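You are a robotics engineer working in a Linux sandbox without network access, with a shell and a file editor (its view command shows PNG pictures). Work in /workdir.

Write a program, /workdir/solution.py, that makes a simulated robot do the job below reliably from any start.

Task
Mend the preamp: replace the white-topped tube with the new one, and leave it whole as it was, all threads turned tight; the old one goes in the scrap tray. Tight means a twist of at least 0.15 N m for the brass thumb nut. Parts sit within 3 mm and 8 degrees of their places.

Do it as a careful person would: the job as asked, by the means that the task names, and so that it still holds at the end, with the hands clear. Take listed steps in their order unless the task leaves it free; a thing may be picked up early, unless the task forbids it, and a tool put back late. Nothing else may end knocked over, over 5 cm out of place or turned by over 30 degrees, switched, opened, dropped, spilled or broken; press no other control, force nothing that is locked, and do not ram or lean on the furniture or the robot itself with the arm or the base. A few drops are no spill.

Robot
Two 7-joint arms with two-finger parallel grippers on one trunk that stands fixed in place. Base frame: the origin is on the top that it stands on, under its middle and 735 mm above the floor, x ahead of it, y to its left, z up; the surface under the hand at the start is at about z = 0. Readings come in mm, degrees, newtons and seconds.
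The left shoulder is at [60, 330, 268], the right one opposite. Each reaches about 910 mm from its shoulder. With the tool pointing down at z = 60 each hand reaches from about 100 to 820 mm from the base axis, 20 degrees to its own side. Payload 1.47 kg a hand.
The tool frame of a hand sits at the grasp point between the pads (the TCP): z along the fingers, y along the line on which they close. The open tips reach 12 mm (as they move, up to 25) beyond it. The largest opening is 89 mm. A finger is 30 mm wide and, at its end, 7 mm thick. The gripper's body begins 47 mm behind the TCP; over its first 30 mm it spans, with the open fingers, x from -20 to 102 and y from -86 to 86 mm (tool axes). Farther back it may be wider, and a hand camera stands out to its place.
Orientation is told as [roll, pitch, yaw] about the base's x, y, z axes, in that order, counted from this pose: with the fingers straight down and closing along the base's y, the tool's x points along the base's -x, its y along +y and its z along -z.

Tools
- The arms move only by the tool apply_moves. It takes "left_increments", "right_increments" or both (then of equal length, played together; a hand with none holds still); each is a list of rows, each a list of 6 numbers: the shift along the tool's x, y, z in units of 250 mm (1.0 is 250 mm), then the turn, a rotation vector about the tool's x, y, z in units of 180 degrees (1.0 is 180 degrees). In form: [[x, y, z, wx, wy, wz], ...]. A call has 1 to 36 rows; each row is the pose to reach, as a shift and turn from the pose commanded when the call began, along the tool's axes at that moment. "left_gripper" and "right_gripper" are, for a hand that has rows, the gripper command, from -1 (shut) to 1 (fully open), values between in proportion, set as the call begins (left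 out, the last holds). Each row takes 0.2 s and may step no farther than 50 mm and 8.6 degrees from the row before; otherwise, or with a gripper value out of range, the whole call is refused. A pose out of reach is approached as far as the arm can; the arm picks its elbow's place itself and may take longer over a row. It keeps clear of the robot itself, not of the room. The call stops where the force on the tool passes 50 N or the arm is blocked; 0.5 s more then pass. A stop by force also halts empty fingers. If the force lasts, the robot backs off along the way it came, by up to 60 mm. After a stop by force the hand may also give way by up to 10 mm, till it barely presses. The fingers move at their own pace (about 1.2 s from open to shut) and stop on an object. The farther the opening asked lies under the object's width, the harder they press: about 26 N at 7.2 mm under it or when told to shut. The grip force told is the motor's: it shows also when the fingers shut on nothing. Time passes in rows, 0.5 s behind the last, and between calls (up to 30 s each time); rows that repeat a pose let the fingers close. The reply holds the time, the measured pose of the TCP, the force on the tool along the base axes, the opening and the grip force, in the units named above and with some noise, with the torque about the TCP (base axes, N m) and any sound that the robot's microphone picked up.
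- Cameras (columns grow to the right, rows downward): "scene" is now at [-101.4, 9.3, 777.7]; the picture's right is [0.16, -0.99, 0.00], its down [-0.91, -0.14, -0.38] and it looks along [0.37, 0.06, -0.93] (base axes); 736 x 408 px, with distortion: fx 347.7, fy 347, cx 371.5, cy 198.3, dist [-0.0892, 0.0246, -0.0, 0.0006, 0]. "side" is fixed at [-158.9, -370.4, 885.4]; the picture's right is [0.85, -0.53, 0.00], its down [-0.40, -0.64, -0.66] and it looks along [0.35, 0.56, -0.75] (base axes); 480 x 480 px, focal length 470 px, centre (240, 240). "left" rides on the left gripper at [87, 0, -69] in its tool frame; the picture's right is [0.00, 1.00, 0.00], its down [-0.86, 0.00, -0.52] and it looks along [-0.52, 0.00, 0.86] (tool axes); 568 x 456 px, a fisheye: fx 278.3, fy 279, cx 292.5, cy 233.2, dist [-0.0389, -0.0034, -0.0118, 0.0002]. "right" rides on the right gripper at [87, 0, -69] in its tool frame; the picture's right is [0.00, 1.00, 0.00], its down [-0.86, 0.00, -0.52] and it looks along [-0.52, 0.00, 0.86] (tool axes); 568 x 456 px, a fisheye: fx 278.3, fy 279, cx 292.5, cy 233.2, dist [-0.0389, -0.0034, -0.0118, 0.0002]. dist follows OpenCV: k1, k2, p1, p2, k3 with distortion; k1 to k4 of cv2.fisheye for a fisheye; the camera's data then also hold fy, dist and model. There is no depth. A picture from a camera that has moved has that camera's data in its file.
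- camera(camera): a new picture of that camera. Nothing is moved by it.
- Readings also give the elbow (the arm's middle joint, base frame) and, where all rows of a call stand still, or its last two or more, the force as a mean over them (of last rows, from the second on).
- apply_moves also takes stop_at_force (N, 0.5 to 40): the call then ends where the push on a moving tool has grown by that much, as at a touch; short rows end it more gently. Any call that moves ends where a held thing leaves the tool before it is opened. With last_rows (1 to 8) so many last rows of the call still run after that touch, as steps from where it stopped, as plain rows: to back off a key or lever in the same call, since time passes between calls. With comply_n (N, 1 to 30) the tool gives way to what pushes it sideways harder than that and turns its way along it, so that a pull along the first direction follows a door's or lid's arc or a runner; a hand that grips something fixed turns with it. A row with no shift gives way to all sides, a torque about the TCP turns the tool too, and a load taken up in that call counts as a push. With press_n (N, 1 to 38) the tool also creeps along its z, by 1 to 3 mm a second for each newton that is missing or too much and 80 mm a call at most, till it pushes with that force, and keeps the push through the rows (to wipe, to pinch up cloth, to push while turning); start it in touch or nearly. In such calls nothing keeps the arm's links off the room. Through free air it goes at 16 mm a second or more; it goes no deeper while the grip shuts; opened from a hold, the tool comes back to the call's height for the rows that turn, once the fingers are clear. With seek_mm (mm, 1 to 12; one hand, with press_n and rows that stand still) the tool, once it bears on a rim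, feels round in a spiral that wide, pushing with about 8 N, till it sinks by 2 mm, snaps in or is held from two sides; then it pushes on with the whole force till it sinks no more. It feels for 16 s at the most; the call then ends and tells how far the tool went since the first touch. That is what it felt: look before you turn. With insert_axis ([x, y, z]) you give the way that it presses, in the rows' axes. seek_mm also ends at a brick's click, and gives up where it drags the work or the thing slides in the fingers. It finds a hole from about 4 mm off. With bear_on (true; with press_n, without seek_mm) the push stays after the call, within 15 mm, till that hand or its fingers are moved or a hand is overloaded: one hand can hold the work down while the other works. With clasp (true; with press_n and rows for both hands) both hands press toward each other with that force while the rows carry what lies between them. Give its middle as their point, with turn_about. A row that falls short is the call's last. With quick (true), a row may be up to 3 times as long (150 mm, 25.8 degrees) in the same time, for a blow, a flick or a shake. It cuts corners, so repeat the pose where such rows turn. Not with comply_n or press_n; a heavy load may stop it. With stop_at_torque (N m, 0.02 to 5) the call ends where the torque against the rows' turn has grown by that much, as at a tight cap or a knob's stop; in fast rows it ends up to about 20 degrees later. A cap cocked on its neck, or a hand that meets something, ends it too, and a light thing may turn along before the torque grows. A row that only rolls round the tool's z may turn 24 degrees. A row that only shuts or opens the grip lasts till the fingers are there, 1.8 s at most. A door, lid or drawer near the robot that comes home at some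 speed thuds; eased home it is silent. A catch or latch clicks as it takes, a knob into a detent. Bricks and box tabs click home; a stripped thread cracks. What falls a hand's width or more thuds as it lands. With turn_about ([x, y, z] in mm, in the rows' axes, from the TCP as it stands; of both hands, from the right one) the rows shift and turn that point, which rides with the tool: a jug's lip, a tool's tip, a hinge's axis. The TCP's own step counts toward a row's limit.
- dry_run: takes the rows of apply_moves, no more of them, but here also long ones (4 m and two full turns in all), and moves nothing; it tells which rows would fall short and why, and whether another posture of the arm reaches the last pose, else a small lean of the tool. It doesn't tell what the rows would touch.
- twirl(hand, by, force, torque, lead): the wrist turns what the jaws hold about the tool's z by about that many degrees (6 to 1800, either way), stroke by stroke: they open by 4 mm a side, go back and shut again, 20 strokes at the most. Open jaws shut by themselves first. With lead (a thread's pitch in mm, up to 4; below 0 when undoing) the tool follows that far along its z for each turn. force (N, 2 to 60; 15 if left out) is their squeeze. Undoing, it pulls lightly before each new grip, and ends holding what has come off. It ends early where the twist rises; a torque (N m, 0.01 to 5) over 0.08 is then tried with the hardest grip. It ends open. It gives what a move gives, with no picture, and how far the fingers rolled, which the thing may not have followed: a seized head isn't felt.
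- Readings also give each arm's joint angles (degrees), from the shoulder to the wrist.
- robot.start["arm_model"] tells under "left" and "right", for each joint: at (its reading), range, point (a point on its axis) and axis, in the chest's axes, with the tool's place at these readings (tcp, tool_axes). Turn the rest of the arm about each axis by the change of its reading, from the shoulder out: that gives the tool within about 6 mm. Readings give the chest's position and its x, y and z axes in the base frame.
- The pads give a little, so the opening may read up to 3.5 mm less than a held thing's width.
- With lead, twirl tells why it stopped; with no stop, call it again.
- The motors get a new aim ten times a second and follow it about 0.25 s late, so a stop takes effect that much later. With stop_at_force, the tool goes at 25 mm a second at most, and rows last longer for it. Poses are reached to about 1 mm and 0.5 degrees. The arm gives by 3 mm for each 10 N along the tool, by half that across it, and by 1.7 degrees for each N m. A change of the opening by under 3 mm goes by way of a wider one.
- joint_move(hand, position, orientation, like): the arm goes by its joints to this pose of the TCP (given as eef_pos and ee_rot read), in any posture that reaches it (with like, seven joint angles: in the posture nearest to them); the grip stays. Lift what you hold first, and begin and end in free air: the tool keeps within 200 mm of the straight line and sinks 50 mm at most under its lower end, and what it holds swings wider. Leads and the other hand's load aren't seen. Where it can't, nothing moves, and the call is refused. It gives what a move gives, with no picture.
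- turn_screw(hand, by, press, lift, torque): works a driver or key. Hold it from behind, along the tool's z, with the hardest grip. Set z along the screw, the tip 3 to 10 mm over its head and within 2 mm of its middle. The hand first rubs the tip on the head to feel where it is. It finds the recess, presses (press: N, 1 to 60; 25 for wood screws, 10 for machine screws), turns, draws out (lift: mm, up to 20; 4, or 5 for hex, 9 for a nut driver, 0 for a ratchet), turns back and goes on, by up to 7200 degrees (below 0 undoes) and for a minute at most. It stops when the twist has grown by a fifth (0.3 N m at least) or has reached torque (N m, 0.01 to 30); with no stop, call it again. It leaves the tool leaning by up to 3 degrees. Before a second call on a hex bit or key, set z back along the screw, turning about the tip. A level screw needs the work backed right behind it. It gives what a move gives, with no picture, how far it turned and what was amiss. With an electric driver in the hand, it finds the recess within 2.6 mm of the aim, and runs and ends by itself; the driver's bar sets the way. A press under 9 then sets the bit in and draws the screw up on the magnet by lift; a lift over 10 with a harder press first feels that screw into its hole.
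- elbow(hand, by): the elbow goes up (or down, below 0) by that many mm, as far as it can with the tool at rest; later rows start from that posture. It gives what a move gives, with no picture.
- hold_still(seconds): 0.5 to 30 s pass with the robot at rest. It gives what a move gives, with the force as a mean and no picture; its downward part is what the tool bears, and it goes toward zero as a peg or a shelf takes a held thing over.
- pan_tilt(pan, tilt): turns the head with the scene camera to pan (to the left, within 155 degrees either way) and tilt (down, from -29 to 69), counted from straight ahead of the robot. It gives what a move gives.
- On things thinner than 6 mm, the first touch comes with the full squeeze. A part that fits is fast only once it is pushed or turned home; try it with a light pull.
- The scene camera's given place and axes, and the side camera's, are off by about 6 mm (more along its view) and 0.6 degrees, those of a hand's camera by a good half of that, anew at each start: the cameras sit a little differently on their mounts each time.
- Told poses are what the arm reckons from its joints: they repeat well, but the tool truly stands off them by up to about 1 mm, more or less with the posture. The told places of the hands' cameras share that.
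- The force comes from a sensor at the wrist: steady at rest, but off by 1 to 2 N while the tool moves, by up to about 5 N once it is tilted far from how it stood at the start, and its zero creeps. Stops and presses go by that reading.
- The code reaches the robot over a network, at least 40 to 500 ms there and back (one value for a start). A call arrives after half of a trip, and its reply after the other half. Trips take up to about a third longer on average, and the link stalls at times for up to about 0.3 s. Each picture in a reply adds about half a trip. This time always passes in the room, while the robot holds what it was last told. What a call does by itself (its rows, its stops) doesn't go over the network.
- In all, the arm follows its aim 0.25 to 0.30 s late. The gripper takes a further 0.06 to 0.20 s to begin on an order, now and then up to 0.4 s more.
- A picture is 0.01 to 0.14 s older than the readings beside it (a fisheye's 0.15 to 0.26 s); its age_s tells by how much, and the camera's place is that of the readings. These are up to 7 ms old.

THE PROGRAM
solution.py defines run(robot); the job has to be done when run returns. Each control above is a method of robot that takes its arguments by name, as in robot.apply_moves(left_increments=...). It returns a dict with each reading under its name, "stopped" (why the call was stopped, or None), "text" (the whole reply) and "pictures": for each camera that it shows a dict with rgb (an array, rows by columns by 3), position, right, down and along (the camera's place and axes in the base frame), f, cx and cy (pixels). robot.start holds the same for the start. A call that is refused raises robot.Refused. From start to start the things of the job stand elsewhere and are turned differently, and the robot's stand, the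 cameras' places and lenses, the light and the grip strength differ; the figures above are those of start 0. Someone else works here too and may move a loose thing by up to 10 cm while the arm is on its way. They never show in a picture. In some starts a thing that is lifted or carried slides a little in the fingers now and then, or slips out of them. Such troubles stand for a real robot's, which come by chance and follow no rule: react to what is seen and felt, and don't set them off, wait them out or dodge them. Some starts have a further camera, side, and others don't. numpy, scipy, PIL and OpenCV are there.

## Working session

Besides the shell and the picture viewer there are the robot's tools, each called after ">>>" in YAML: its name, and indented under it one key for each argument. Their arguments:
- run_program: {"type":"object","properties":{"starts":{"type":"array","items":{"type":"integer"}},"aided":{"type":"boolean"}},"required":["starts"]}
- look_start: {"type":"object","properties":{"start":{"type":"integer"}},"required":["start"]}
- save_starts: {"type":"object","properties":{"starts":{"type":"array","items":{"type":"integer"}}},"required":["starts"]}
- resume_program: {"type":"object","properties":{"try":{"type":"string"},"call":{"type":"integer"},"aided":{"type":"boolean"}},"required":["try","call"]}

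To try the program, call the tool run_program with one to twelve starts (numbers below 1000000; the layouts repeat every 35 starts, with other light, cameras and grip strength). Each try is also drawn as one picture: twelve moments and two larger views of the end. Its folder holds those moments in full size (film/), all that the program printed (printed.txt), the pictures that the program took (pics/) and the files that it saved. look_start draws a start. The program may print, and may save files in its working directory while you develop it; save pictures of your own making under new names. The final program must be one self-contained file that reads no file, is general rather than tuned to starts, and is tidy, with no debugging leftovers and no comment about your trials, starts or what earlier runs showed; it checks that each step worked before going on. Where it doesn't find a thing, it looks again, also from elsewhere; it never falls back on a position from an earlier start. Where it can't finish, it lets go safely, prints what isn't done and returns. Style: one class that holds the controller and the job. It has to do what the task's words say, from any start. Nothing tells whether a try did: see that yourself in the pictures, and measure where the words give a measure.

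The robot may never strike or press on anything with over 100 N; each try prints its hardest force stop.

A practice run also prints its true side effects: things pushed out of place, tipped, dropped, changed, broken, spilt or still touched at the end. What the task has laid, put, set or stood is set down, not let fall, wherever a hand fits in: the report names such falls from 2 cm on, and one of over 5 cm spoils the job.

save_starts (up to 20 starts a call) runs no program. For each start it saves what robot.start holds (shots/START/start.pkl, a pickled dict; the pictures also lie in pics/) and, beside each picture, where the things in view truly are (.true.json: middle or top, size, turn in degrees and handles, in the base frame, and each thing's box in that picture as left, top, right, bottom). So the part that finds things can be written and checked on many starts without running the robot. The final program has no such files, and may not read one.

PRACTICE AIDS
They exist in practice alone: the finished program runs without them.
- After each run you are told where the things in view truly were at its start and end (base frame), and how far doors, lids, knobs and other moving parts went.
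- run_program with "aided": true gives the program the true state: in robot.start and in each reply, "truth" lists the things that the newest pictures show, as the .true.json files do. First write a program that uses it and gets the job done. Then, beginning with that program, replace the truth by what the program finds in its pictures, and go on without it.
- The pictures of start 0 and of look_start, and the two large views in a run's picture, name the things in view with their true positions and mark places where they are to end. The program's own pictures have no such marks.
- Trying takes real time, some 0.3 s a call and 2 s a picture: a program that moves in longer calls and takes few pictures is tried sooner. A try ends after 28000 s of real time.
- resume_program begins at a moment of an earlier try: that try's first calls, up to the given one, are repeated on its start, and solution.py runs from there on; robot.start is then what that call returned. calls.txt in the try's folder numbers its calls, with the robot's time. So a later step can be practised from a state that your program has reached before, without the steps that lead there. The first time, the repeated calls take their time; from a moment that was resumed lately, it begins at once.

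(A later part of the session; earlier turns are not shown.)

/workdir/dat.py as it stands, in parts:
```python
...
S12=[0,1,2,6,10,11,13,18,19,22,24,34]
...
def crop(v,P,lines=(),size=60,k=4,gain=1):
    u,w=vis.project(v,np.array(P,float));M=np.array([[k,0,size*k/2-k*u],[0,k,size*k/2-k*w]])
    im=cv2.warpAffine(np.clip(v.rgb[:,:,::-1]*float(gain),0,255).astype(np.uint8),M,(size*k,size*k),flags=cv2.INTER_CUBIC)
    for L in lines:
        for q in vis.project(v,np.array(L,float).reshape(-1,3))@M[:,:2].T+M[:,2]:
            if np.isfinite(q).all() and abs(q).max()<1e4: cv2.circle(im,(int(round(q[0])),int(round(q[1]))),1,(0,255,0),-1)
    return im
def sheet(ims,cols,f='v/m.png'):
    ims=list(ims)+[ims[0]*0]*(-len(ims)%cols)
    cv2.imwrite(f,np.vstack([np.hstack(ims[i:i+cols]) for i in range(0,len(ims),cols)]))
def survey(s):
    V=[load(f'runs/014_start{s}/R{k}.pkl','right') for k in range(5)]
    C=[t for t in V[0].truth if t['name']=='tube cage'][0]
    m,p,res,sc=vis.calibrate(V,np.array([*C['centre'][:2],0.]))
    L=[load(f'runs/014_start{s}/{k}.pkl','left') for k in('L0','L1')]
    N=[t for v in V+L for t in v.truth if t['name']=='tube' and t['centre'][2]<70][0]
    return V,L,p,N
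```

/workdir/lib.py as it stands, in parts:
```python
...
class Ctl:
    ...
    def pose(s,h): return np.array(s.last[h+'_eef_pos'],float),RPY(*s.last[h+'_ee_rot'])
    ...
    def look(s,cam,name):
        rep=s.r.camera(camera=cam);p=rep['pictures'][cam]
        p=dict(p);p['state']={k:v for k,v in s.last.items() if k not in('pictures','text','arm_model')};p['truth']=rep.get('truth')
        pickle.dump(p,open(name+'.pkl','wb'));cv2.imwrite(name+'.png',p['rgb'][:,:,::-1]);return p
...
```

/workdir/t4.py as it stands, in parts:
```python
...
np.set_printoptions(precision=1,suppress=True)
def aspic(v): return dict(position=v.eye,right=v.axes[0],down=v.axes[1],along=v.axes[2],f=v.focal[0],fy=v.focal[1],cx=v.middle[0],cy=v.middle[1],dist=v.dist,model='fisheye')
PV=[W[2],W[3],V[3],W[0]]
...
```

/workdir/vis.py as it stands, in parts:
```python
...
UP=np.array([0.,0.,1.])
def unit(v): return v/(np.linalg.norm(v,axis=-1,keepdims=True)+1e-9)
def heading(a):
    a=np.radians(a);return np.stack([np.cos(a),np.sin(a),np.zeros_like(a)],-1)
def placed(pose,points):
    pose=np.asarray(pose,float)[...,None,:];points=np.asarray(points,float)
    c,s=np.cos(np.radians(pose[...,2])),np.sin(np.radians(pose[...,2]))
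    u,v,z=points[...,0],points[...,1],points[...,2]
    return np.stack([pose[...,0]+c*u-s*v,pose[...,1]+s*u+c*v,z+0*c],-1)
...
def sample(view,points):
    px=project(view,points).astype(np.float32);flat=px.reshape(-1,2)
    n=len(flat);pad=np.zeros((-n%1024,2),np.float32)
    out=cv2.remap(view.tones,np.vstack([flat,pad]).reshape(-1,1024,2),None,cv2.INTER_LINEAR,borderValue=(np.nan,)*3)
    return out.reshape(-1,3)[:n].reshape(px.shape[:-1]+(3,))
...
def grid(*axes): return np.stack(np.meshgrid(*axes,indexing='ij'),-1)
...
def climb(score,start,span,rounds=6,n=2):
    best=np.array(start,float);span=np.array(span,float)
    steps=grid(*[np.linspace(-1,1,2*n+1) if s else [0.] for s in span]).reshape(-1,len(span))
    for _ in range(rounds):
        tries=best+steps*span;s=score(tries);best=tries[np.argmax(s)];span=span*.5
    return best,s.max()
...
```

View /workdir/v/m.png

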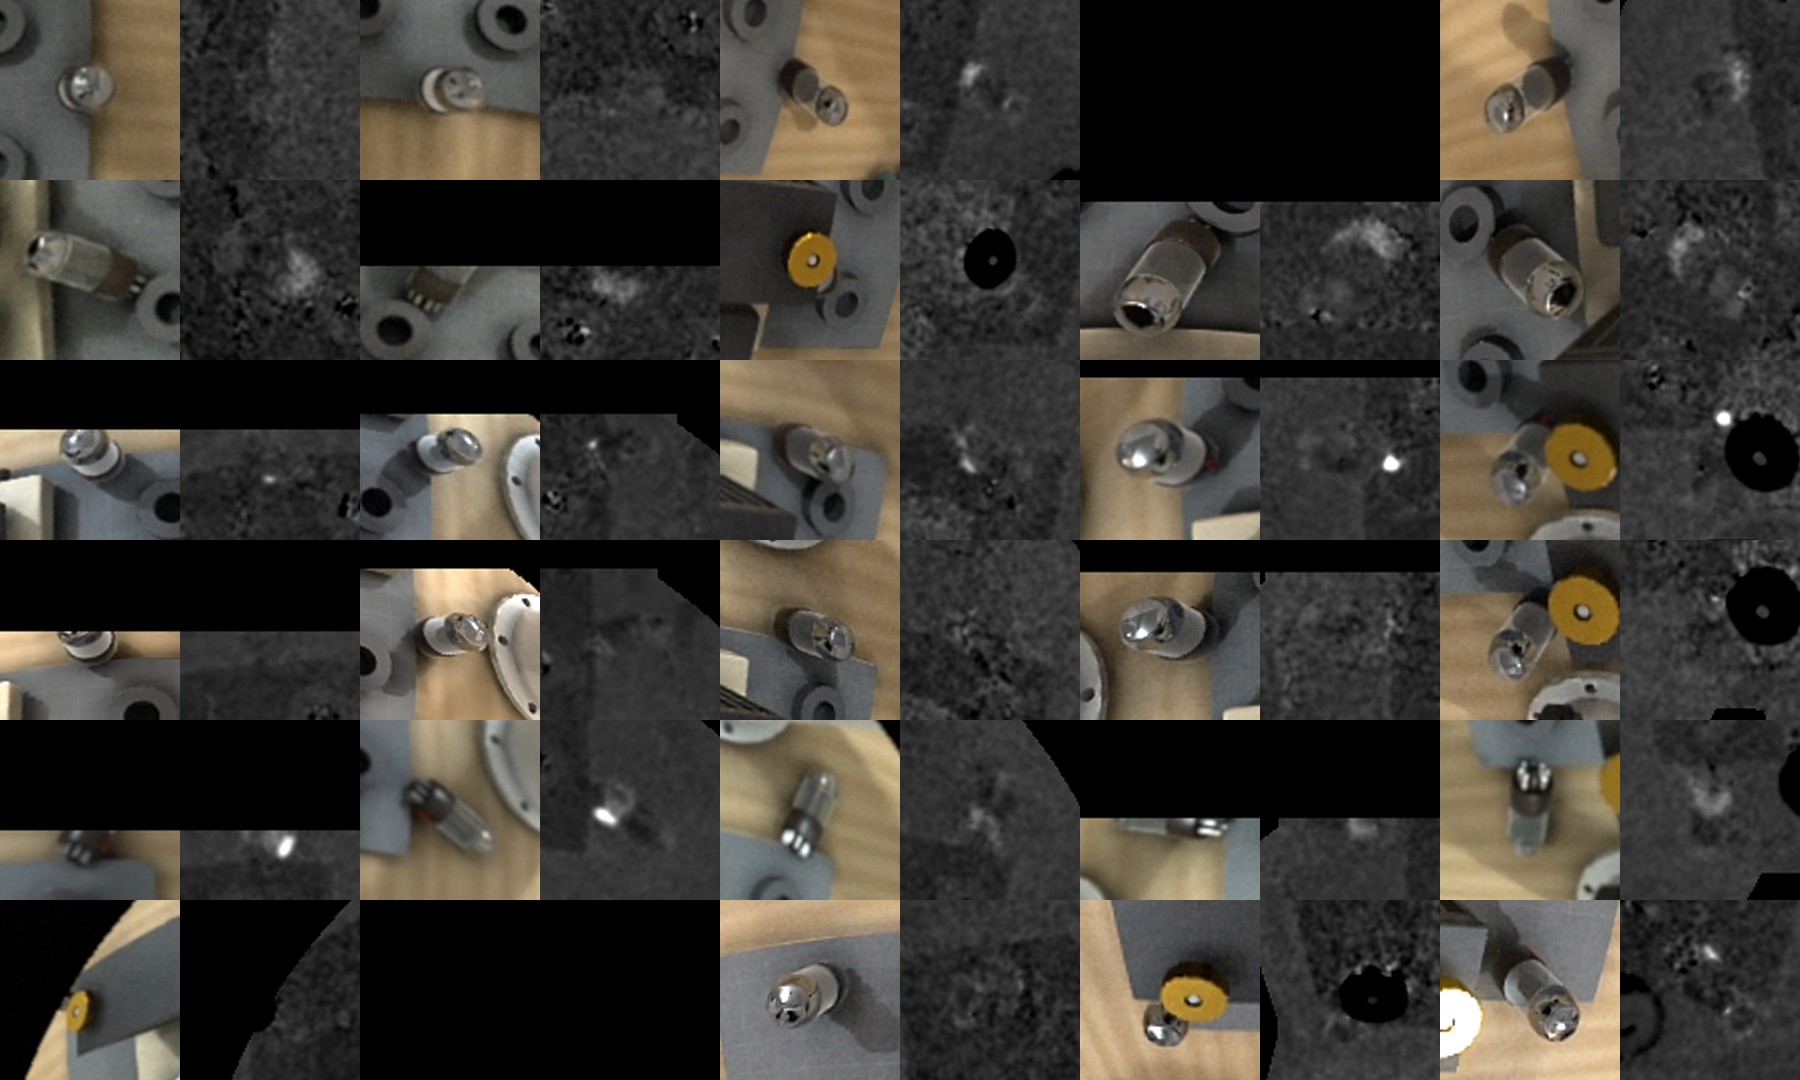

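```bash
cd /workdir; cat >> vis.py <<'E'
def solid(pose,u,v,z,round_=0):
    "x,y,yaw,half u,half v,corner radius,bottom,top"
    x,y,_=placed(pose,[[np.mean(u),np.mean(v),0]])[0]
    return np.array([x,y,pose[2],np.ptp(u)/2,np.ptp(v)/2,round_,*z])
def post(pose,u,v,r,z): return solid(pose,(u-r,u+r),(v-r,v+r),z,r)
def local(s,points):
    c,n=np.cos(np.radians(s[2])),np.sin(np.radians(s[2]));x,y=points[...,0]-s[0],points[...,1]-s[1]
    return c*x+n*y,c*y-n*x,points[...,2]-(s[6]+s[7])/2
def beside(s,points):
    u,v,_=local(s,points);a,b=np.abs(u)-s[3]+s[5],np.abs(v)-s[4]+s[5]
    return np.hypot(a.clip(0),b.clip(0))+np.maximum(a,b).clip(None,0)-s[5]
def distance(s,points):
    a,b=beside(s,points),np.maximum(points[...,2]-s[7],s[6]-points[...,2])
    return np.hypot(a.clip(0),b.clip(0))+np.maximum(a,b).clip(None,0)
def hidden(solids,eye,points):
    out=np.zeros(points.shape[:-1],bool)
    for s in solids:
        a,b=np.array(local(s,eye)),np.stack(local(s,points),-1)
        half=np.array([s[3]-.2*s[5],s[4]-.2*s[5],(s[7]-s[6])/2]);d=b-a+1e-9
        t1,t2=(-half-a)/d,(half-a)/d
        out|=np.minimum(t1,t2).max(-1).clip(0)<np.maximum(t1,t2).min(-1).clip(None,1)
    return out
def world(p):
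    return dict(board=solid(p,(-60,120),(-240,240),(0,9)),chassis=solid(p,(-45,105),(-105,105),(9,40)),knobs=solid(p,(-58,-45),(-82,82),(9,34)),
      cage=solid(p,(-28,28),(-83,83),(39,123)),nutl=post(p,0,68,13,(123,136)),nutr=post(p,0,-68,13,(123,136)),trafo=solid(p,(56,98),(19,80),(39,76)),caps=solid(p,(65,89),(-81,-18),(39,76),12),
      ring1=post(p,-15,180,20,(9,24)),ring2=post(p,75,180,20,(9,24)),lb=post((60,330,0),0,0,63,(0,300)),rb=post((60,-330,0),0,0,63,(0,300)),trunk=solid((0,0,0),(-55,75),(-50,50),(0,130),30))
def tube_terms(view,centre,axis,gap,solids):
    """centre, axis: (n,3). Returns evidence (n,k) and weight (n,k)."""
    to=unit(view.eye-centre);side=unit(np.cross(axis,to));front=np.cross(side,axis)
    cos=(to*axis).sum(-1);sin=np.sqrt(1-cos**2).clip(.02);ahead=np.cross(to,side)
    c,a,s,f,h=(x[:,None] for x in(centre,axis,side,front,ahead))
    def at(t,r=0.,angle=0.):
        t,r,angle=(np.asarray(x,float)[...,None] for x in(t,r,np.radians(angle)))
        return c+a*(t-37)+r*(s*np.sin(angle)+f*np.cos(angle))
    def step(points,normal,signed=False):
        n=unit(normal-(normal*to[:,None]).sum(-1,keepdims=True)*to[:,None]);along=np.cross(n,to[:,None])
        d=sample(view,points+n*gap)-sample(view,points-n*gap)
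        e=sample(view,points+along*gap)-sample(view,points-along*gap)
        size=lambda d:np.sqrt(d[...,0]**2+2*d[...,1]**2+2*d[...,2]**2)
        across=d[...,0] if signed else size(d)
        return np.tanh(across/.25)-.7*np.tanh(size(e)/.25)
    def arc(t,r,angles,sign):
        angles=np.asarray(angles,float);k=np.radians(angles)[:,None]
        tangent=s*np.cos(k)-f*np.sin(k)
        return at(t,r,angles),sign*np.cross(to[:,None],tangent)
    flank=np.repeat([90.,-90.],4);out=np.sign(flank)[:,None]*s
    turn=np.radians(np.arange(-150,151,30.))[:,None];ball=h*np.cos(turn)+s*np.sin(turn)
    dome=step(at(60.3)+13.7*ball,ball)
    dome=np.where((np.abs(turn[:,0])<1.7)|(cos[:,None]>.6),dome,np.nan)
    fan=np.arange(-75,76,25.)
    wall=sample(view,at(np.repeat([16,24],3),14.5,np.tile([-40,0,40],2)))
    brown=wall[...,1]-.55*wall[...,2]-view.cast
    brown=np.clip(brown/.1,-.5,1)*(wall[...,1]<.6)*(wall[...,0]<view.level)
    shine=sample(view,at(62)+8*ball)[...,0]
    pins=sample(view,at(5.,10,np.arange(-60,61,20.)))[...,0]
    terms=[(step(at(np.tile([33,40,47,54],2),13.7,flank),out),sin,1),(dome,1+0*sin,2),
      (step(at(np.tile([13,18,23,28],2),14.6,flank),out,True),sin,0),
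      (step(*arc(29.5,14.2,fan,1),True),(sin*2).clip(0,1),0),(step(*arc(11,14.5,fan,-1),True),sin,0),
      (brown,sin**2,0),(np.tanh(np.abs(np.diff(shine))/.3),1+0*sin,2),(np.tanh(np.abs(np.diff(pins))/.3),((.6-cos)/.4).clip(0,1),0)]
    free=~hidden(solids,view.eye,at([18,42,62]))
    sharp=(300/np.linalg.norm(view.eye-centre,axis=-1)).clip(0,1.5)
    E=np.stack([np.nan_to_num(t).mean(-1)*w*free[:,k]*sharp for t,w,k in terms],-1)
    W=np.stack([np.isfinite(t).mean(-1)*w*free[:,k]*sharp for t,w,k in terms],-1)
    return E,W
WT=np.array([1,1,1,1,1,1,.5,.3])
def tube_score(views,centre,axis,gap,solids,full=False):
    E,W=np.sum([tube_terms(v,centre,axis,gap,solids) for v in views],0)
    t=E/(W+.6)
    return t if full else t@WT/WT.sum()
def ground(solids,points):
    return np.max([np.where(beside(s,points)<0,s[7],0) for s in solids],0)
def resting(floors,xy,axis):
    c=np.c_[xy[:,:2],np.zeros(len(xy))];z=axis[:,2]
    c[:,2]=ground(floors,c-axis*30)+np.maximum(14,37*z+10*np.sqrt(1-z*z))
    return c
def refine(views,centre,axis,solids,reach=4):
    a=unit(np.cross(axis,[.6,.8,.01]));b=np.cross(axis,a)
    form=lambda x:(centre+x[:,:3],unit(axis+x[:,3:4]*a+x[:,4:]*b))
    x=np.zeros(5)
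    for gap,k,r in((2.5,1,2),(1.3,.4,3)):
        x,q=climb(lambda x:tube_score(views,*form(x),gap,solids),x,np.array([reach,reach,reach,.2,.2])*k,r,1)
    c,a_=form(x[None]);return q,c[0],a_[0]
def find_tube(views,Wd,lo,hi):
    for v in views:
        if not hasattr(v,'cast'):
            t=v.tones[::4,::4];v.cast=np.nanmedian(t[...,1]-.55*t[...,2]);v.level=np.nanpercentile(t[...,0],60)
    tall=[s for n,s in Wd.items() if s[7]>30];floors=[Wd['board']];things=[s for n,s in Wd.items() if n!='board']
    G=grid(np.arange(lo[0],hi[0],4.),np.arange(lo[1],hi[1],4.),[0.])[:,:,0];shape=G.shape[:2];G=G.reshape(-1,3)
    room=np.min([beside(s,G) for s in things],0)
    def peaks(values,n):
        m=values.reshape(shape).astype(np.float32);top=(m>=cv2.dilate(m,np.ones((7,7),np.uint8))).ravel()
        return sorted(np.flatnonzero(top&(values>0)),key=lambda i:-values[i])[:n]
    up=np.tile(UP,(len(G),1));c=resting(floors,G,up);q=np.zeros(len(G));ok=room>8
    q[ok]=tube_score(views,c[ok],up[ok],2.5,tall)
    seeds=[(q[i],c[i],UP) for i in peaks(q,3)]
    base=c-[0,0,17];tot=0;cnt=1
    for v in views:
        t=sample(v,base);seen=np.isfinite(t[:,0])&~hidden(tall,v.eye,base)
        b=np.clip((t[:,1]-.55*t[:,2]-v.cast)/.1,-.5,1)*(t[:,1]<.6)*(t[:,0]<v.level)
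        tot=tot+np.where(seen,b,0);cnt=cnt+seen
    brown=cv2.blur((tot/cnt).reshape(shape),(4,4)).ravel()*(room>0)
    ax=np.array([heading(a)*np.sin(t)+UP*np.cos(t) for t in np.radians([35,55,73,91]) for a in np.arange(0,360,15.)])
    sh=grid([-8,-4,0,4,8],[-8,-4,0,4,8],[0]).reshape(-1,3)
    A=np.repeat(ax,len(sh),0);S=np.tile(sh,(len(ax),1))
    more=[]
    for i in peaks(brown,6):
        c=resting(floors,G[i]+S+A*17,A);q=tube_score(views,c,A,3,tall);k=q.argmax();more.append((q[k],c[k],A[k]))
    seeds+=sorted(more,key=lambda x:-x[0])[:3]
    return sorted([refine(views,c,a,tall) for q,c,a in seeds],key=lambda x:-x[0]),tall
E
cat > t6.py <<'E'
from dat import *;from vis import *;import time
np.set_printoptions(precision=2,suppress=True,linewidth=200)
for s in S12:
    V,L,p,N=survey(s);t=time.time()
    R,tall=find_tube(V,world(p),(60,-100),(p[0]+170,p[1]+400))
    q,c,a=R[0];false=[r for r in R if np.linalg.norm(r[1]-N['centre'])>25]
    print(s,'%.2f'%q,(c-N['centre']).round(1),'tilt %.0f/%d'%(np.degrees(np.arccos(a[2])),N['tilt']),tube_score(V,c[None],a[None],1.3,tall,True)[0],'| false %.2f'%false[0][0],false[0][1].round(),'%.0fs'%(time.time()-t))
E
python t6.py
```

```text
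0 0.32 [ 0.2 -2.   4.4] tilt 1/0 [0.34 0.48 0.22 0.41 0.33 0.12 0.51 0.  ] | false 0.07 [324. 414.  37.] 6s
1 0.39 [-0.6 -1.8  3.2] tilt 3/0 [0.29 0.49 0.5  0.24 0.45 0.55 0.24 0.02] | false 0.12 [355. 297.  39.] 5s
2 0.31 [ 1.4  1.5 -1.8] tilt 60/53 [ 0.43  0.34 -0.26  0.47  0.24  0.6   0.53  0.09] | false 0.16 [ 397. -109.   34.] 5s
6 0.30 [  1.7   5.1 -10.4] tilt 78/57 [0.39 0.22 0.11 0.35 0.35 0.31 0.48 0.23] | false 0.05 [ 359. -114.   11.] 5s
10 0.31 [-3.9 -2.5  0.2] tilt 90/92 [0.22 0.17 0.34 0.17 0.4  0.57 0.22 0.38] | false 0.18 [390. -82.  16.] 5s
11 0.30 [-1.   0.   2.4] tilt 2/0 [0.37 0.53 0.17 0.34 0.29 0.09 0.51 0.  ] | false 0.14 [ 393. -125.   31.] 4s
13 0.25 [ 1.2 -2.   3.6] tilt 10/0 [ 0.31  0.28 -0.03  0.43  0.24  0.27  0.39  0.  ] | false 0.12 [ 393. -125.   26.] 4s
18 0.38 [-0.9  0.9 -0.4] tilt 90/92 [ 0.65  0.27  0.08  0.44 -0.02  0.74  0.38  0.68] | false 0.12 [232. 307.  38.] 4s
19 0.25 [ 1.4 -0.2  3.6] tilt 3/0 [ 0.38  0.4  -0.13  0.49  0.32  0.03  0.41  0.  ] | false 0.15 [ 393. -128.   20.] 5s
22 0.34 [-1.2  0.2 -2.4] tilt 84/92 [ 0.42  0.34 -0.02  0.45  0.09  0.59  0.38  0.74] | false 0.13 [ 409. -116.   22.] 4s
24 0.27 [ 1.8 -1.2  1.6] tilt 85/92 [0.37 0.23 0.32 0.23 0.02 0.39 0.23 0.59] | false 0.16 [ 391. -122.   20.] 4s
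34 0.24 [ 0.  -1.2 -2.8] tilt 20/0 [ 0.32  0.22  0.15  0.48  0.28 -0.04  0.48  0.08] | false 0.16 [ 389. -118.   22.] 4s
```

```bash
cd /workdir; python - <<'E'
s=open('vis.py').read()
a=s.index("def refine(");b=s.index("def find_tube")
s=s[:a]+'''def refine(views,centre,axis,solids,floors):
    def form(x):
        a=heading(x[:,2])*np.sin(np.radians(x[:,3:]))+UP*np.cos(np.radians(x[:,3:]))
        return resting(floors,x,a),a
    x=np.array([*centre[:2],np.degrees(np.arctan2(axis[1],axis[0])),np.degrees(np.arccos(axis[2]))])
    span=np.array([4,4,10,12])*[1,1,x[3]>1,x[3]>1]
    for gap,k,r in((2.2,1,2),(1.2,.4,3)):
        x,q=climb(lambda x:tube_score(views,*form(x),gap,solids),x,span*k,r,2)
    c,a_=form(x[None]);return q,c[0],a_[0]
'''+s[b:]
s=s.replace("refine(views,c,a,tall)","refine(views,c,a,tall,floors)")
s=s.replace("(step(at(np.tile([13,18,23,28],2),14.6,flank),out,True),sin,0),","(step(at(np.tile([13,18,23,28],2),14.6,flank),out),sin,0),")
s=s.replace("((.6-cos)/.4).clip(0,1),0)]","((.6-cos)/.4).clip(0,1),0),\n      (-np.clip((np.abs(sample(view,at([30,40,50,60]))[...,1]-view.cast-.1)-.3)/.2,0,1),1+0*sin,1)]")
s=s.replace("WT=np.array([1,1,1,1,1,1,.5,.3])","WT=np.array([1,1,1,1,.5,1,.5,.5,2])").replace("WT.sum()","6.5")
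open('vis.py','w').write(s)
E
cat >> t6.py <<'E'
    if s in(2,6,22,24):
        def outline(v):
            to=unit(v.eye-c);sd=unit(np.cross(a,to));return [[c+a*(t-37)+sd*k*14 for t in(11,20,29.5,40,50,60) for k in(1,-1)],[c+a*37,c-a*37]]
        ims=globals().get('ims',[])+[crop(v,c,outline(v),100,3,1.6) for v in (V[0],V[2],V[3],V[4],L[0])]
sheet(ims,5)
E
python t6.py
```

```text
0 0.31 [-1.4 -0.8  0. ] tilt 0/0 [0.31 0.48 0.45 0.24 0.29 0.11 0.54 0.   0.  ] | false 0.11 [ 355. -120.   30.] 4s
1 0.35 [-0.6  0.4  1.1] tilt 9/0 [0.27 0.37 0.53 0.23 0.4  0.54 0.27 0.07 0.  ] | false 0.15 [225. -97.  27.] 4s
2 0.42 [ 0.7 -1.1  3.2] tilt 53/53 [0.51 0.46 0.38 0.54 0.06 0.59 0.46 0.   0.  ] | false 0.15 [403. -99.  18.] 4s
6 0.36 [ 0.5  2.9 -4.6] tilt 71/57 [0.35 0.28 0.36 0.5  0.31 0.36 0.48 0.15 0.  ] | false 0.09 [169. 285.  46.] 4s
10 0.28 [-4.5 -3.7 -1. ] tilt 93/92 [0.18 0.16 0.37 0.07 0.36 0.58 0.26 0.35 0.  ] | false 0.17 [417. -60.  14.] 4s
11 0.31 [-1.6  0.   0. ] tilt 0/0 [0.35 0.49 0.39 0.37 0.19 0.07 0.49 0.   0.  ] | false 0.17 [171. 158.  23.] 5s
13 0.30 [-0.1 -1.1  1.3] tilt 12/0 [0.26 0.23 0.42 0.49 0.25 0.29 0.34 0.   0.  ] | false 0.14 [410. -96.  14.] 4s
18 0.49 [-0.5  0.1  0. ] tilt 92/92 [0.64 0.31 0.49 0.44 0.04 0.73 0.38 0.72 0.  ] | false 0.16 [210. 277.  46.] 4s
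19 0.28 [0.9 1.6 1.1] tilt 9/0 [0.31 0.31 0.33 0.46 0.2  0.07 0.44 0.   0.  ] | false 0.17 [ 404. -102.   14.] 4s
22 0.44 [-1.5 -0.1  0. ] tilt 84/92 [ 0.53  0.31  0.45  0.49 -0.    0.61  0.35  0.67  0.  ] | false 0.17 [ 407. -117.   14.] 4s
24 0.31 [ 0.7 -0.1  0. ] tilt 86/92 [ 0.37  0.22  0.42  0.29 -0.04  0.4   0.22  0.57  0.  ] | false 0.16 [402.  42.  14.] 4s
34 0.34 [ 0.4 -2.   0. ] tilt 0/0 [0.33 0.47 0.36 0.58 0.28 0.09 0.52 0.   0.  ] | false 0.14 [405. -94.  14.] 6s
```

View /workdir/v/m.png

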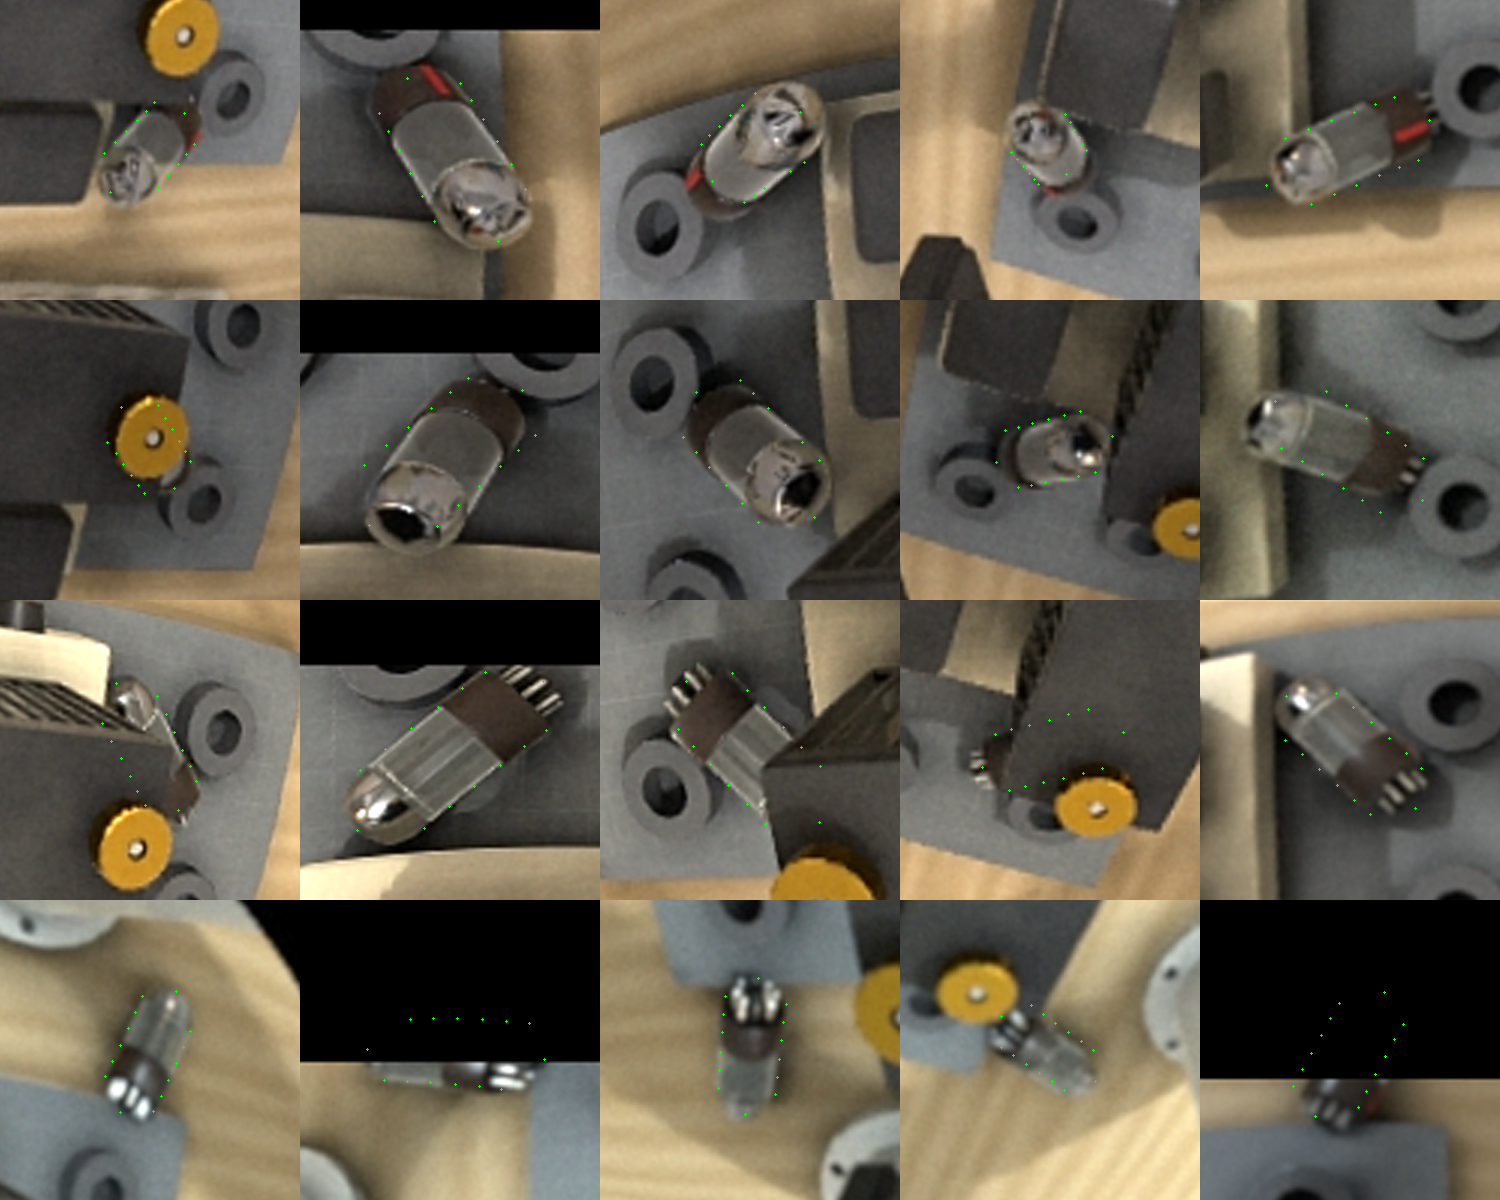

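```bash
cd /workdir; mkdir -p src; cat > src/a_head.py <<'E'
"""Mends the preamp: swaps its white-topped tube for the new one and closes it up again.

Lengths are in mm and angles in degrees. A "place" is (x, y, turn) on the table. The preamp's own
axes start in the middle of its cage: u points to its back and v to its left.
"""
from types import SimpleNamespace as Record

import cv2
import numpy as np
from scipy.optimize import least_squares
from scipy.spatial.transform import Rotation

UP = np.array([0.0, 0.0, 1.0])
HANDS = ("right", "left")

# Heights over the table.
MAT, TRAY_FLOOR, TRAY_RIM, CHASSIS, SOCKET_TOP, CAGE_TOP, STUD_TOP = 9, 4, 28, 39, 51, 123, 135
# The preamp's parts, in its own axes.
BOARD = (-60, 120), (-240, 240)
BODY = (-45, 105), (-105, 105)
CAGE = (-28, 28), (-83, 83)
TRAY = (-57, 57), (-42, 42)
STUDS = {"left nut": 68, "right nut": -68}
SOCKETS = (-26, 26)
CAGE_HEIGHT, NUT_HEIGHT, NUT_RADIUS, THREAD_TURNS, PITCH = 84, 13, 12.2, 6, 1.0
# A tube, along its axis: pins, brown base, glass, and a dome round DOME.
PINS, BASE, DOME, TUBE_LENGTH, BASE_RADIUS, GLASS_RADIUS = 11, 29.5, 60.3, 74, 14.6, 13.7
# Where parts wait on the free end of the mat, in the board's axes.
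WAITING = {"cage": (-15, -207), "new tube": (85, -208), "left nut": (48, -140),
           "right nut": (98, -140)}
# How far the TCP is over the underside of what the hand holds from above.
NUT_HOLD, TUBE_HOLD, CAGE_HOLD = 27.5, 65, 83
# The hand's turn against the preamp as a tube goes in: clear of the posts, red mark in view.
FITTING_TURN = 52
TIGHT = 0.25  # N m, with a margin over what is asked
LEFT_ARM_PARKED = (-155, 25, 0, 95, 0, 60, 0)
LEFT_ARM_READY = (-25, -25, 0, 115, 0, 90, 60)
HAND_CAMERA = np.array([87.0, 0.0, -69.0])


# ---------------------------------------------------------------------------------- geometry

def unit(v):
    return v / (np.linalg.norm(v, axis=-1, keepdims=True) + 1e-9)


def heading(angle):
    a = np.radians(angle)
    return np.stack([np.cos(a), np.sin(a), np.zeros_like(a)], -1)


def bearing(v):
    return np.degrees(np.arctan2(v[1], v[0]))


def leaning(azimuth, tilt):
    """The direction that leans from the vertical by tilt toward azimuth."""
    t = np.radians(tilt)[..., None]
    return heading(azimuth) * np.sin(t) + UP * np.cos(t)


def wrapped(angle):
    return (angle + 180) % 360 - 180


def turned(axis, angle):
    return Rotation.from_rotvec(np.asarray(axis) * angle, degrees=True).as_matrix()


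def turn_between(a, b):
    """The rotation vector from orientation a to b, in the axes of a."""
    return Rotation.from_matrix(a.T @ b).as_rotvec(degrees=True)


def aligning(a, b):
    """The least rotation that takes direction a to b."""
    return turned(unit(np.cross(a, b)), np.degrees(np.arccos(np.clip(a @ b, -1, 1))))


def downward(yaw):
    """The tool's axes with the fingers straight down."""
    return turned(UP, yaw) @ np.diag([-1.0, 1.0, -1.0])


def grid(*axes):
    return np.stack(np.meshgrid(*axes, indexing="ij"), -1).astype(float)


def placed(place, points):
    """Points given in a thing's own axes, for one place of it or for many."""
    place, points = np.asarray(place, float)[..., None, :], np.asarray(points, float)
    c, s = np.cos(np.radians(place[..., 2])), np.sin(np.radians(place[..., 2]))
    u, v, z = points[..., 0], points[..., 1], points[..., 2]
    return np.stack([place[..., 0] + c * u - s * v, place[..., 1] + s * u + c * v, z + 0 * c], -1)


def rim(shape, z, spacing=10):
    """Points round a rectangle, and their outward normals."""
    points, normals = [], []
    for k in (0, 1):
        low, high = shape[1 - k]
        for t in np.linspace(low + 5, high - 5, int((high - low) / spacing) + 1):
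            for side, sign in zip(shape[k], (-1, 1)):
                points.append((side, t, z) if k == 0 else (t, side, z))
                normals.append((sign, 0, 0) if k == 0 else (0, sign, 0))
    return np.array(points, float), np.array(normals, float)


def block(place, u, v, z, corner=0):
    """An upright box with rounded corners."""
    middle = placed(place, [[np.mean(u), np.mean(v), np.mean(z)]])[0]
    return Record(middle=middle, axes=turned(UP, place[2]), corner=corner, top=z[1],
                  half=np.ptp([u, v, z], axis=1) / 2)


def post(point, radius, z):
    return block((point[0], point[1], 0), (-radius, radius), (-radius, radius), z, radius)


def outside(a, b):
    """The signed distance from a shape, given the distances along two of its axes."""
    return np.hypot(np.maximum(a, 0), np.maximum(b, 0)) + np.minimum(np.maximum(a, b), 0)


def beside(solid, points):
    """The signed distance of points from a solid, as seen from above."""
    d = np.abs((points - solid.middle) @ solid.axes) - solid.half + solid.corner
    return outside(d[..., 0], d[..., 1]) - solid.corner


def distance(solid, points):
    return outside(beside(solid, points), np.abs(points[..., 2] - solid.middle[2]) - solid.half[2])


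def hidden(solids, eye, points):
    """Which points the solids hide from the eye."""
    covered = np.zeros(points.shape[:-1], bool)
    for solid in solids:
        start, way = (eye - solid.middle) @ solid.axes, (points - eye) @ solid.axes + 1e-9
        half = solid.half - np.array([0.2, 0.2, 0]) * solid.corner
        a, b = (-half - start) / way, (half - start) / way
        covered |= np.minimum(a, b).max(-1).clip(0) < np.maximum(a, b).min(-1).clip(None, 1)
    return covered


def tip_reach(opening):
    return float(np.interp(opening, [12, 25, 35, 50, 70, 89], [25, 24.8, 24.2, 22.3, 18.4, 11.8]))


def shell(x, y, z, far_y=None, spacing=7):
    """Points on a box whose width may change from y at z[0] to far_y at z[1]."""
    far_y = far_y or y
    counts = [int(abs(b - a) / spacing) + 2 for a, b in (x, far_y, z)]
    s = grid(*[np.linspace(0, 1, n) for n in counts]).reshape(-1, 3)
    a, b, c = s[((s == 0) | (s == 1)).any(1)].T
    across = (1 - c) * (y[0] + b * (y[1] - y[0])) + c * (far_y[0] + b * (far_y[1] - far_y[0]))
    return np.c_[x[0] + a * (x[1] - x[0]), across, z[0] + c * (z[1] - z[0])]


def hand_shape(opening):
    """The hand's convex parts in the tool's axes: (fingers, the rest, what its camera can't see)."""
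    tip, pad = tip_reach(opening), opening / 2
    finger = [shell((-15, 15), (pad, pad + 7), (tip, tip - 12)),
              shell((-15, 15), (pad, pad + 13), (tip - 12, tip - 42))]
    knuckle = [shell((-18, 18), (pad, pad + 14), (tip - 42, tip - 72), (pad - 5, pad + 43), 10),
               shell((-18, 18), (pad - 5, pad + 48), (tip - 72, tip - 90), spacing=12)]
    body = [shell((-22, 38), (-52, 52), (-47, -160), spacing=14)]
    behind = [shell((68, 112), (-15, 15), (-66, -106), spacing=12),
              shell((38, 68), (-15, 15), (-85, -130), spacing=15),
              shell((-58, -22), (-30, 30), (-88, -127), spacing=14)]
    return (finger + [part * [1, -1, 1] for part in finger],
            knuckle + [part * [1, -1, 1] for part in knuckle] + body, behind)


def tube_shape(centre, axis):
    a = unit(np.cross(axis, [0.6, 0.8, 0.01]))
    ring = heading(np.arange(0, 360, 45.0))[:, :2] @ np.array([a, np.cross(axis, a)])
    profile = ((0, 9), (PINS, 15), (BASE, 15), (45, 14), (DOME, 14), (TUBE_LENGTH, 3))
    return np.vstack([centre + axis * (t - TUBE_LENGTH / 2) + r * ring for t, r in profile])


def climb(score, start, span, rounds=5, steps=2):
    """Finds the best of a score over ever finer grids; the score takes many tries at once."""
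    best, span = np.array(start, float), np.array(span, float)
    moves = grid(*[np.linspace(-1, 1, 2 * steps + 1) if s else [0] for s in span])
    for _ in range(rounds):
        tries = best + moves.reshape(-1, len(span)) * span
        values = np.concatenate([score(tries[i:i + 4000]) for i in range(0, len(tries), 4000)])
        best, span = tries[np.argmax(values)], span / 2
    return best, values.max()


def peaks(values, count):
    """Flat indices of the highest local peaks of a map."""
    values = values.astype(np.float32)
    top = (values >= cv2.dilate(values, np.ones((7, 7), np.uint8))) & (values > 0)
    return sorted(np.flatnonzero(top), key=lambda i: -values.flat[i])[:count]


E
cat > src/b_see.py <<'E'
# ---------------------------------------------------------------------------------- pictures

def make_view(picture):
    """A picture as three tones (log light, log red over green, log green over blue)."""
    rgb = picture["rgb"].astype(np.float32)
    soft = np.log(cv2.GaussianBlur(rgb, (0, 0), 1.0) + 6)
    light = np.log(cv2.GaussianBlur(rgb, (0, 0), 0.6).mean(2) + 6)
    eye = np.array(picture["position"], float)
    axes = np.array([picture["right"], picture["down"], picture["along"]], float)
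    return Record(tones=np.dstack([light, soft[..., 0] - soft[..., 1], soft[..., 1] - soft[..., 2]]),
                  eye=eye, axes=axes, told=(eye, axes), fisheye=picture.get("model") == "fisheye",
                  focal=np.array([picture["f"], picture.get("fy", picture["f"])], np.float32),
                  middle=np.array([picture["cx"], picture["cy"]], np.float32),
                  dist=[float(k) for k in picture.get("dist", [0] * 5)])


def remount(view, mount):
    """Corrects a hand camera's told place by its shift and turn on the mount."""
    view.eye = view.told[0] + view.tool @ mount[:3]
    view.axes = view.told[1] @ turned(view.tool @ mount[3:], 1).T


def project(view, points):
    x, y, z = np.moveaxis(((points - view.eye) @ view.axes.T).astype(np.float32), -1, 0)
    k = view.dist
    if view.fisheye:
        r = np.hypot(x, y) + 1e-6
        angle = np.minimum(np.arctan2(r, z), 1.3)
        q = angle * angle
        scale = angle * (1 + q * (k[0] + q * (k[1] + q * (k[2] + q * k[3])))) / r
    else:
        z = np.maximum(z, 1)
        q = (x * x + y * y) / (z * z)
        scale = (1 + q * (k[0] + q * (k[1] + q * k[4]))) / z
    return np.stack([x * scale, y * scale], -1) * view.focal + view.middle


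def sample(view, points):
    """The tones that the view shows at points; NaN where it doesn't show them."""
    pixels = project(view, points).astype(np.float32)
    flat = pixels.reshape(-1, 2)
    padded = np.pad(flat, ((0, -len(flat) % 512), (0, 0))).reshape(-1, 512, 2)
    tones = cv2.remap(view.tones, padded, None, cv2.INTER_LINEAR, borderValue=(np.nan,) * 3)
    return tones.reshape(-1, 3)[:len(flat)].reshape(pixels.shape[:-1] + (3,))


def lightness(tones):
    return tones[..., 0]


def darkness(tones):
    return -tones[..., 0]


def greyness(tones):
    return -tones[..., 2]


def redness(tones):
    return np.clip((tones[..., 1] - tones[..., 2] - 0.3) / 0.6, 0, 1)


def brassiness(tones):
    """Yellow, or the glare that a nut's face throws back."""
    yellow, glare = (tones[..., 2] - tones[..., 1] - 0.3) / 0.5, (tones[..., 0] - 5.35) / 0.15
    return np.clip(np.maximum(yellow, glare), 0, 1)


def tint(tones):
    """Reddish above zero and greenish below; wood and grey come out alike."""
    return tones[..., 1] - 0.55 * tones[..., 2]


def brownness(view, tones):
    brown = np.clip((tint(tones) - view.cast) / 0.1, -0.5, 1)
    return brown * (tones[..., 1] < 0.6) * (tones[..., 0] < view.level)


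def mean_seen(values, prior):
    """The mean over the last axis of what was seen, drawn toward zero where that is little."""
    return np.nansum(values, -1) / (np.isfinite(values).sum(-1) + prior)


def edge_steps(view, points, normals, look, gap, solids=()):
    """How much more of a look there is just inside an outline than just outside it."""
    step = look(sample(view, points - gap * normals)) - look(sample(view, points + gap * normals))
    skyline = ((view.eye - points) * normals).sum(-1) < 8
    return np.where(skyline & ~hidden(solids, view.eye, points), np.tanh(step / 0.3), np.nan)


def outline_score(views, places, shape, z, look, gap, solids=()):
    """How well a rectangle's edge shows at each of these places."""
    own, outward = rim(shape, z, max(4 * gap, 6))
    points = placed(places, own)
    normals = placed(places, own + outward) - points
    steps = [edge_steps(view, points, normals, look, gap, solids) for view in views]
    return mean_seen(np.concatenate(steps, -1), len(own) / 4)


def nut_score(views, tops, gap, solids=()):
    """How well a nut's top face shows round each of these points."""
    ring, tops = heading(np.arange(0, 360, 15.0)), tops[:, None]
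    terms = []
    for view in views:
        hub, face, edge, beyond = (sample(view, tops + ring * r)
                                   for r in (2.9, 5.5, NUT_RADIUS - gap, NUT_RADIUS + gap))
        step = 0.7 * (brassiness(edge) - brassiness(beyond)) + lightness(edge - beyond)
        term = (np.tanh(step) + 0.5 * np.tanh(2 * lightness(face - hub))
                + 0.5 * (brassiness(face) + brassiness(edge) - 1.5)) / 1.5
        terms.append(np.where(hidden(solids, view.eye, tops), np.nan, term))
    return mean_seen(np.concatenate(terms, -1), 4)


def tube_evidence(view, centres, axes, gap, solids):
    """Sums and weights for each of a tube's features, for many poses of it."""
    sight = unit(view.eye - centres)
    end_on = (sight * axes).sum(-1)
    side_on = np.sqrt((1 - end_on ** 2).clip(1e-4))
    sight, axis, centre = sight[:, None], axes[:, None], centres[:, None]
    side = unit(np.cross(axis, sight))
    front = np.cross(side, axis)

    def at(along, radius=0.0, angle=0.0):
        along, angle = np.asarray(along)[..., None], np.radians(angle)[..., None]
        outward = side * np.sin(angle) + front * np.cos(angle)
        return centre + axis * (along - TUBE_LENGTH / 2) + radius * outward

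    def edge(points, normals, signed=False):
        across = unit(normals) * gap
        along = np.cross(across, sight)
        d, e = (sample(view, points + way) - sample(view, points - way) for way in (across, along))
        size = [np.sqrt((x * x * np.float32([1, 2, 2])).sum(-1)) for x in (d, e)]
        return np.tanh((lightness(d) if signed else size[0]) / 0.25) - 0.7 * np.tanh(size[1] / 0.25)

    def ripple(points):
        return np.tanh(np.abs(np.diff(lightness(sample(view, points)))) / 0.3)

    flanks, fan, circle = np.repeat([90, -90], 4), np.arange(-75, 76, 25), np.arange(-150, 151, 30)
    outward = np.sign(flanks)[:, None] * side
    bend, round_ = np.radians(fan)[:, None], np.radians(circle)[:, None]
    rising = np.cross(sight, side * np.cos(bend) - front * np.sin(bend))
    ball = np.cross(sight, side) * np.cos(round_) + side * np.sin(round_)
    dome = edge(at(DOME) + GLASS_RADIUS * ball, ball)
    wall = at(np.repeat([16, 24], 3), BASE_RADIUS, np.tile([-40, 0, 40], 2))
    gaudy = np.abs(sample(view, at([30, 40, 50, 60]))[..., 1] - view.cast - 0.1)
    free = ~hidden(solids, view.eye, at([18, 42, 62])).T
    features = [
        (edge(at(np.tile([33, 40, 47, 54], 2), GLASS_RADIUS, flanks), outward), side_on * free[1]),
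        (edge(at(np.tile([13, 18, 23, 28], 2), BASE_RADIUS, flanks), outward), side_on * free[0]),
        (np.where((np.abs(circle) < 100) | (end_on[:, None] > 0.6), dome, np.nan), free[2]),
        (edge(at(BASE, 14.2, fan), rising, True), (2 * side_on).clip(0, 1) * free[0]),
        (edge(at(PINS, BASE_RADIUS, fan), -rising, True), side_on * free[0]),
        (brownness(view, sample(view, wall)), side_on ** 2 * free[0]),
        (ripple(at(62) + 8 * ball), free[2]),
        (ripple(at(5, 10, np.arange(-60, 61, 20))), ((0.6 - end_on) / 0.4).clip(0, 1) * free[0]),
        (-np.clip((gaudy - 0.3) / 0.2, 0, 1), free[1])]
    nearness = (300 / np.linalg.norm(view.eye - centres, axis=-1)).clip(0, 1.5)
    return np.array([[np.nan_to_num(values).mean(-1) * weight * nearness for values, weight in features],
                     [np.isfinite(values).mean(-1) * weight * nearness for values, weight in features]])


def tube_score(views, centres, axes, gap, solids=()):
    """How well a tube shows in each of these poses."""
    total, weight = sum(tube_evidence(view, centres, axes, gap, solids) for view in views)
    return np.array([1, 1, 1, 1, 0.5, 1, 0.5, 0.5, 2]) @ (total / (weight + 0.6)) / 6.5


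def whiteness(views, tube):
    """How bright and even a tube's dome is: high for a white top and low for a mirror one."""
    values = []
    for view in views:
        dome = tube.centre + tube.axis * (DOME + 3 - TUBE_LENGTH / 2)
        spots = grid(*[np.linspace(-6, 6, 7)] * 2).reshape(-1, 2) @ view.axes[:2]
        light = lightness(sample(view, dome + spots))
        values.append(light.mean() - view.level - 2 * light.std())
    return mean_seen(np.array(values), 1e-6)


def mark_bearing(views, tube, solids=()):
    """The way that the red mark on a standing tube's base faces, or None if it doesn't show."""
    angles = np.arange(0, 360, 1.5)
    outward = heading(angles) @ aligning(UP, tube.axis).T
    along = np.array([15, 18, 21, 24])[:, None, None] - TUBE_LENGTH / 2
    wall = tube.centre + tube.axis * along + BASE_RADIUS * outward
    votes = []
    for view in views:
        facing = outward @ unit(np.cross(np.cross(tube.axis, view.eye - tube.centre), tube.axis))
        red = np.nan_to_num(tint(sample(view, wall)) - view.cast) * ~hidden(solids, view.eye, wall)
        red = red.mean(0) * (facing > 0.25)
        if red.max() > 0.25:
            near = np.abs(wrapped(angles - angles[red.argmax()])) < 25
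            share = (red - red.max() / 2).clip(0) * near * facing
            votes.append(unit(share @ heading(angles)) * red.max() * facing[red.argmax()] ** 2)
    return bearing(np.sum(votes, 0)) if votes else None


def caged_preamp(views):
    """The place that looks most like two brass nuts on a dark cage, and how much it does."""
    plane = grid(np.arange(60, 560, 2), np.arange(-300, 600, 2), [CAGE_TOP + NUT_HEIGHT])[:, :, 0]
    radius = np.linalg.norm(grid(np.arange(-22, 23, 2), np.arange(-22, 23, 2)), axis=-1)
    core, ring = (m / m.sum() for m in (radius <= 10, (radius > 16) & (radius <= 22)))
    total = 0
    for view in views:
        tones = sample(view, plane)
        brass = np.nan_to_num(brassiness(tones))
        dark = np.nan_to_num(np.clip((view.level - 0.1 - lightness(tones)) / 0.3, 0, 1))
        spot = cv2.filter2D(brass, -1, core - ring) * cv2.filter2D(dark, -1, ring)
        total = total + np.sqrt(cv2.dilate(spot.clip(0), np.ones((7, 7), np.uint8)))
    total = cv2.GaussianBlur(total, (0, 0), 2)
    pairs = []
    for turn in range(-90, 90, 2):
        dx, dy, _ = heading(turn + 90.0) * STUDS["left nut"] / 2
        both = np.minimum(*[cv2.warpAffine(total, np.array([[1, 0, s * dy], [0, 1, s * dx]]),
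                                           total.shape[::-1]) for s in (1, -1)])
        pairs.append((np.r_[plane.reshape(-1, 3)[both.argmax(), :2], turn], both.max()))
    return max(pairs, key=lambda pair: pair[1])


E
ls -la --time-style=full-iso runs/018_start0/ | head
```

```text
total 1088
drwxr-xr-x  4 agent agent    4096 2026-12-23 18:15:35.057295015 +0000 .
drwxr-xr-x 29 agent agent    4096 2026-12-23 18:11:13.889306744 +0000 ..
-rw-r--r--  1 agent agent    5053 1970-01-01 00:00:00.000000000 +0000 calls.txt
drwxr-xr-x  2 agent agent    4096 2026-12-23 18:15:35.045295016 +0000 film
-rw-r--r--  1 agent agent 1074241 1970-01-01 00:00:00.000000000 +0000 film.png
drwxr-xr-x  2 agent agent    4096 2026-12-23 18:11:42.908101518 +0000 pics
-rw-r--r--  1 agent agent    4829 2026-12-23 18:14:53.075271256 +0000 printed.txt
-rw-r--r--  1 agent agent    1174 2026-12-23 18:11:13.897027002 +0000 solution.py
```

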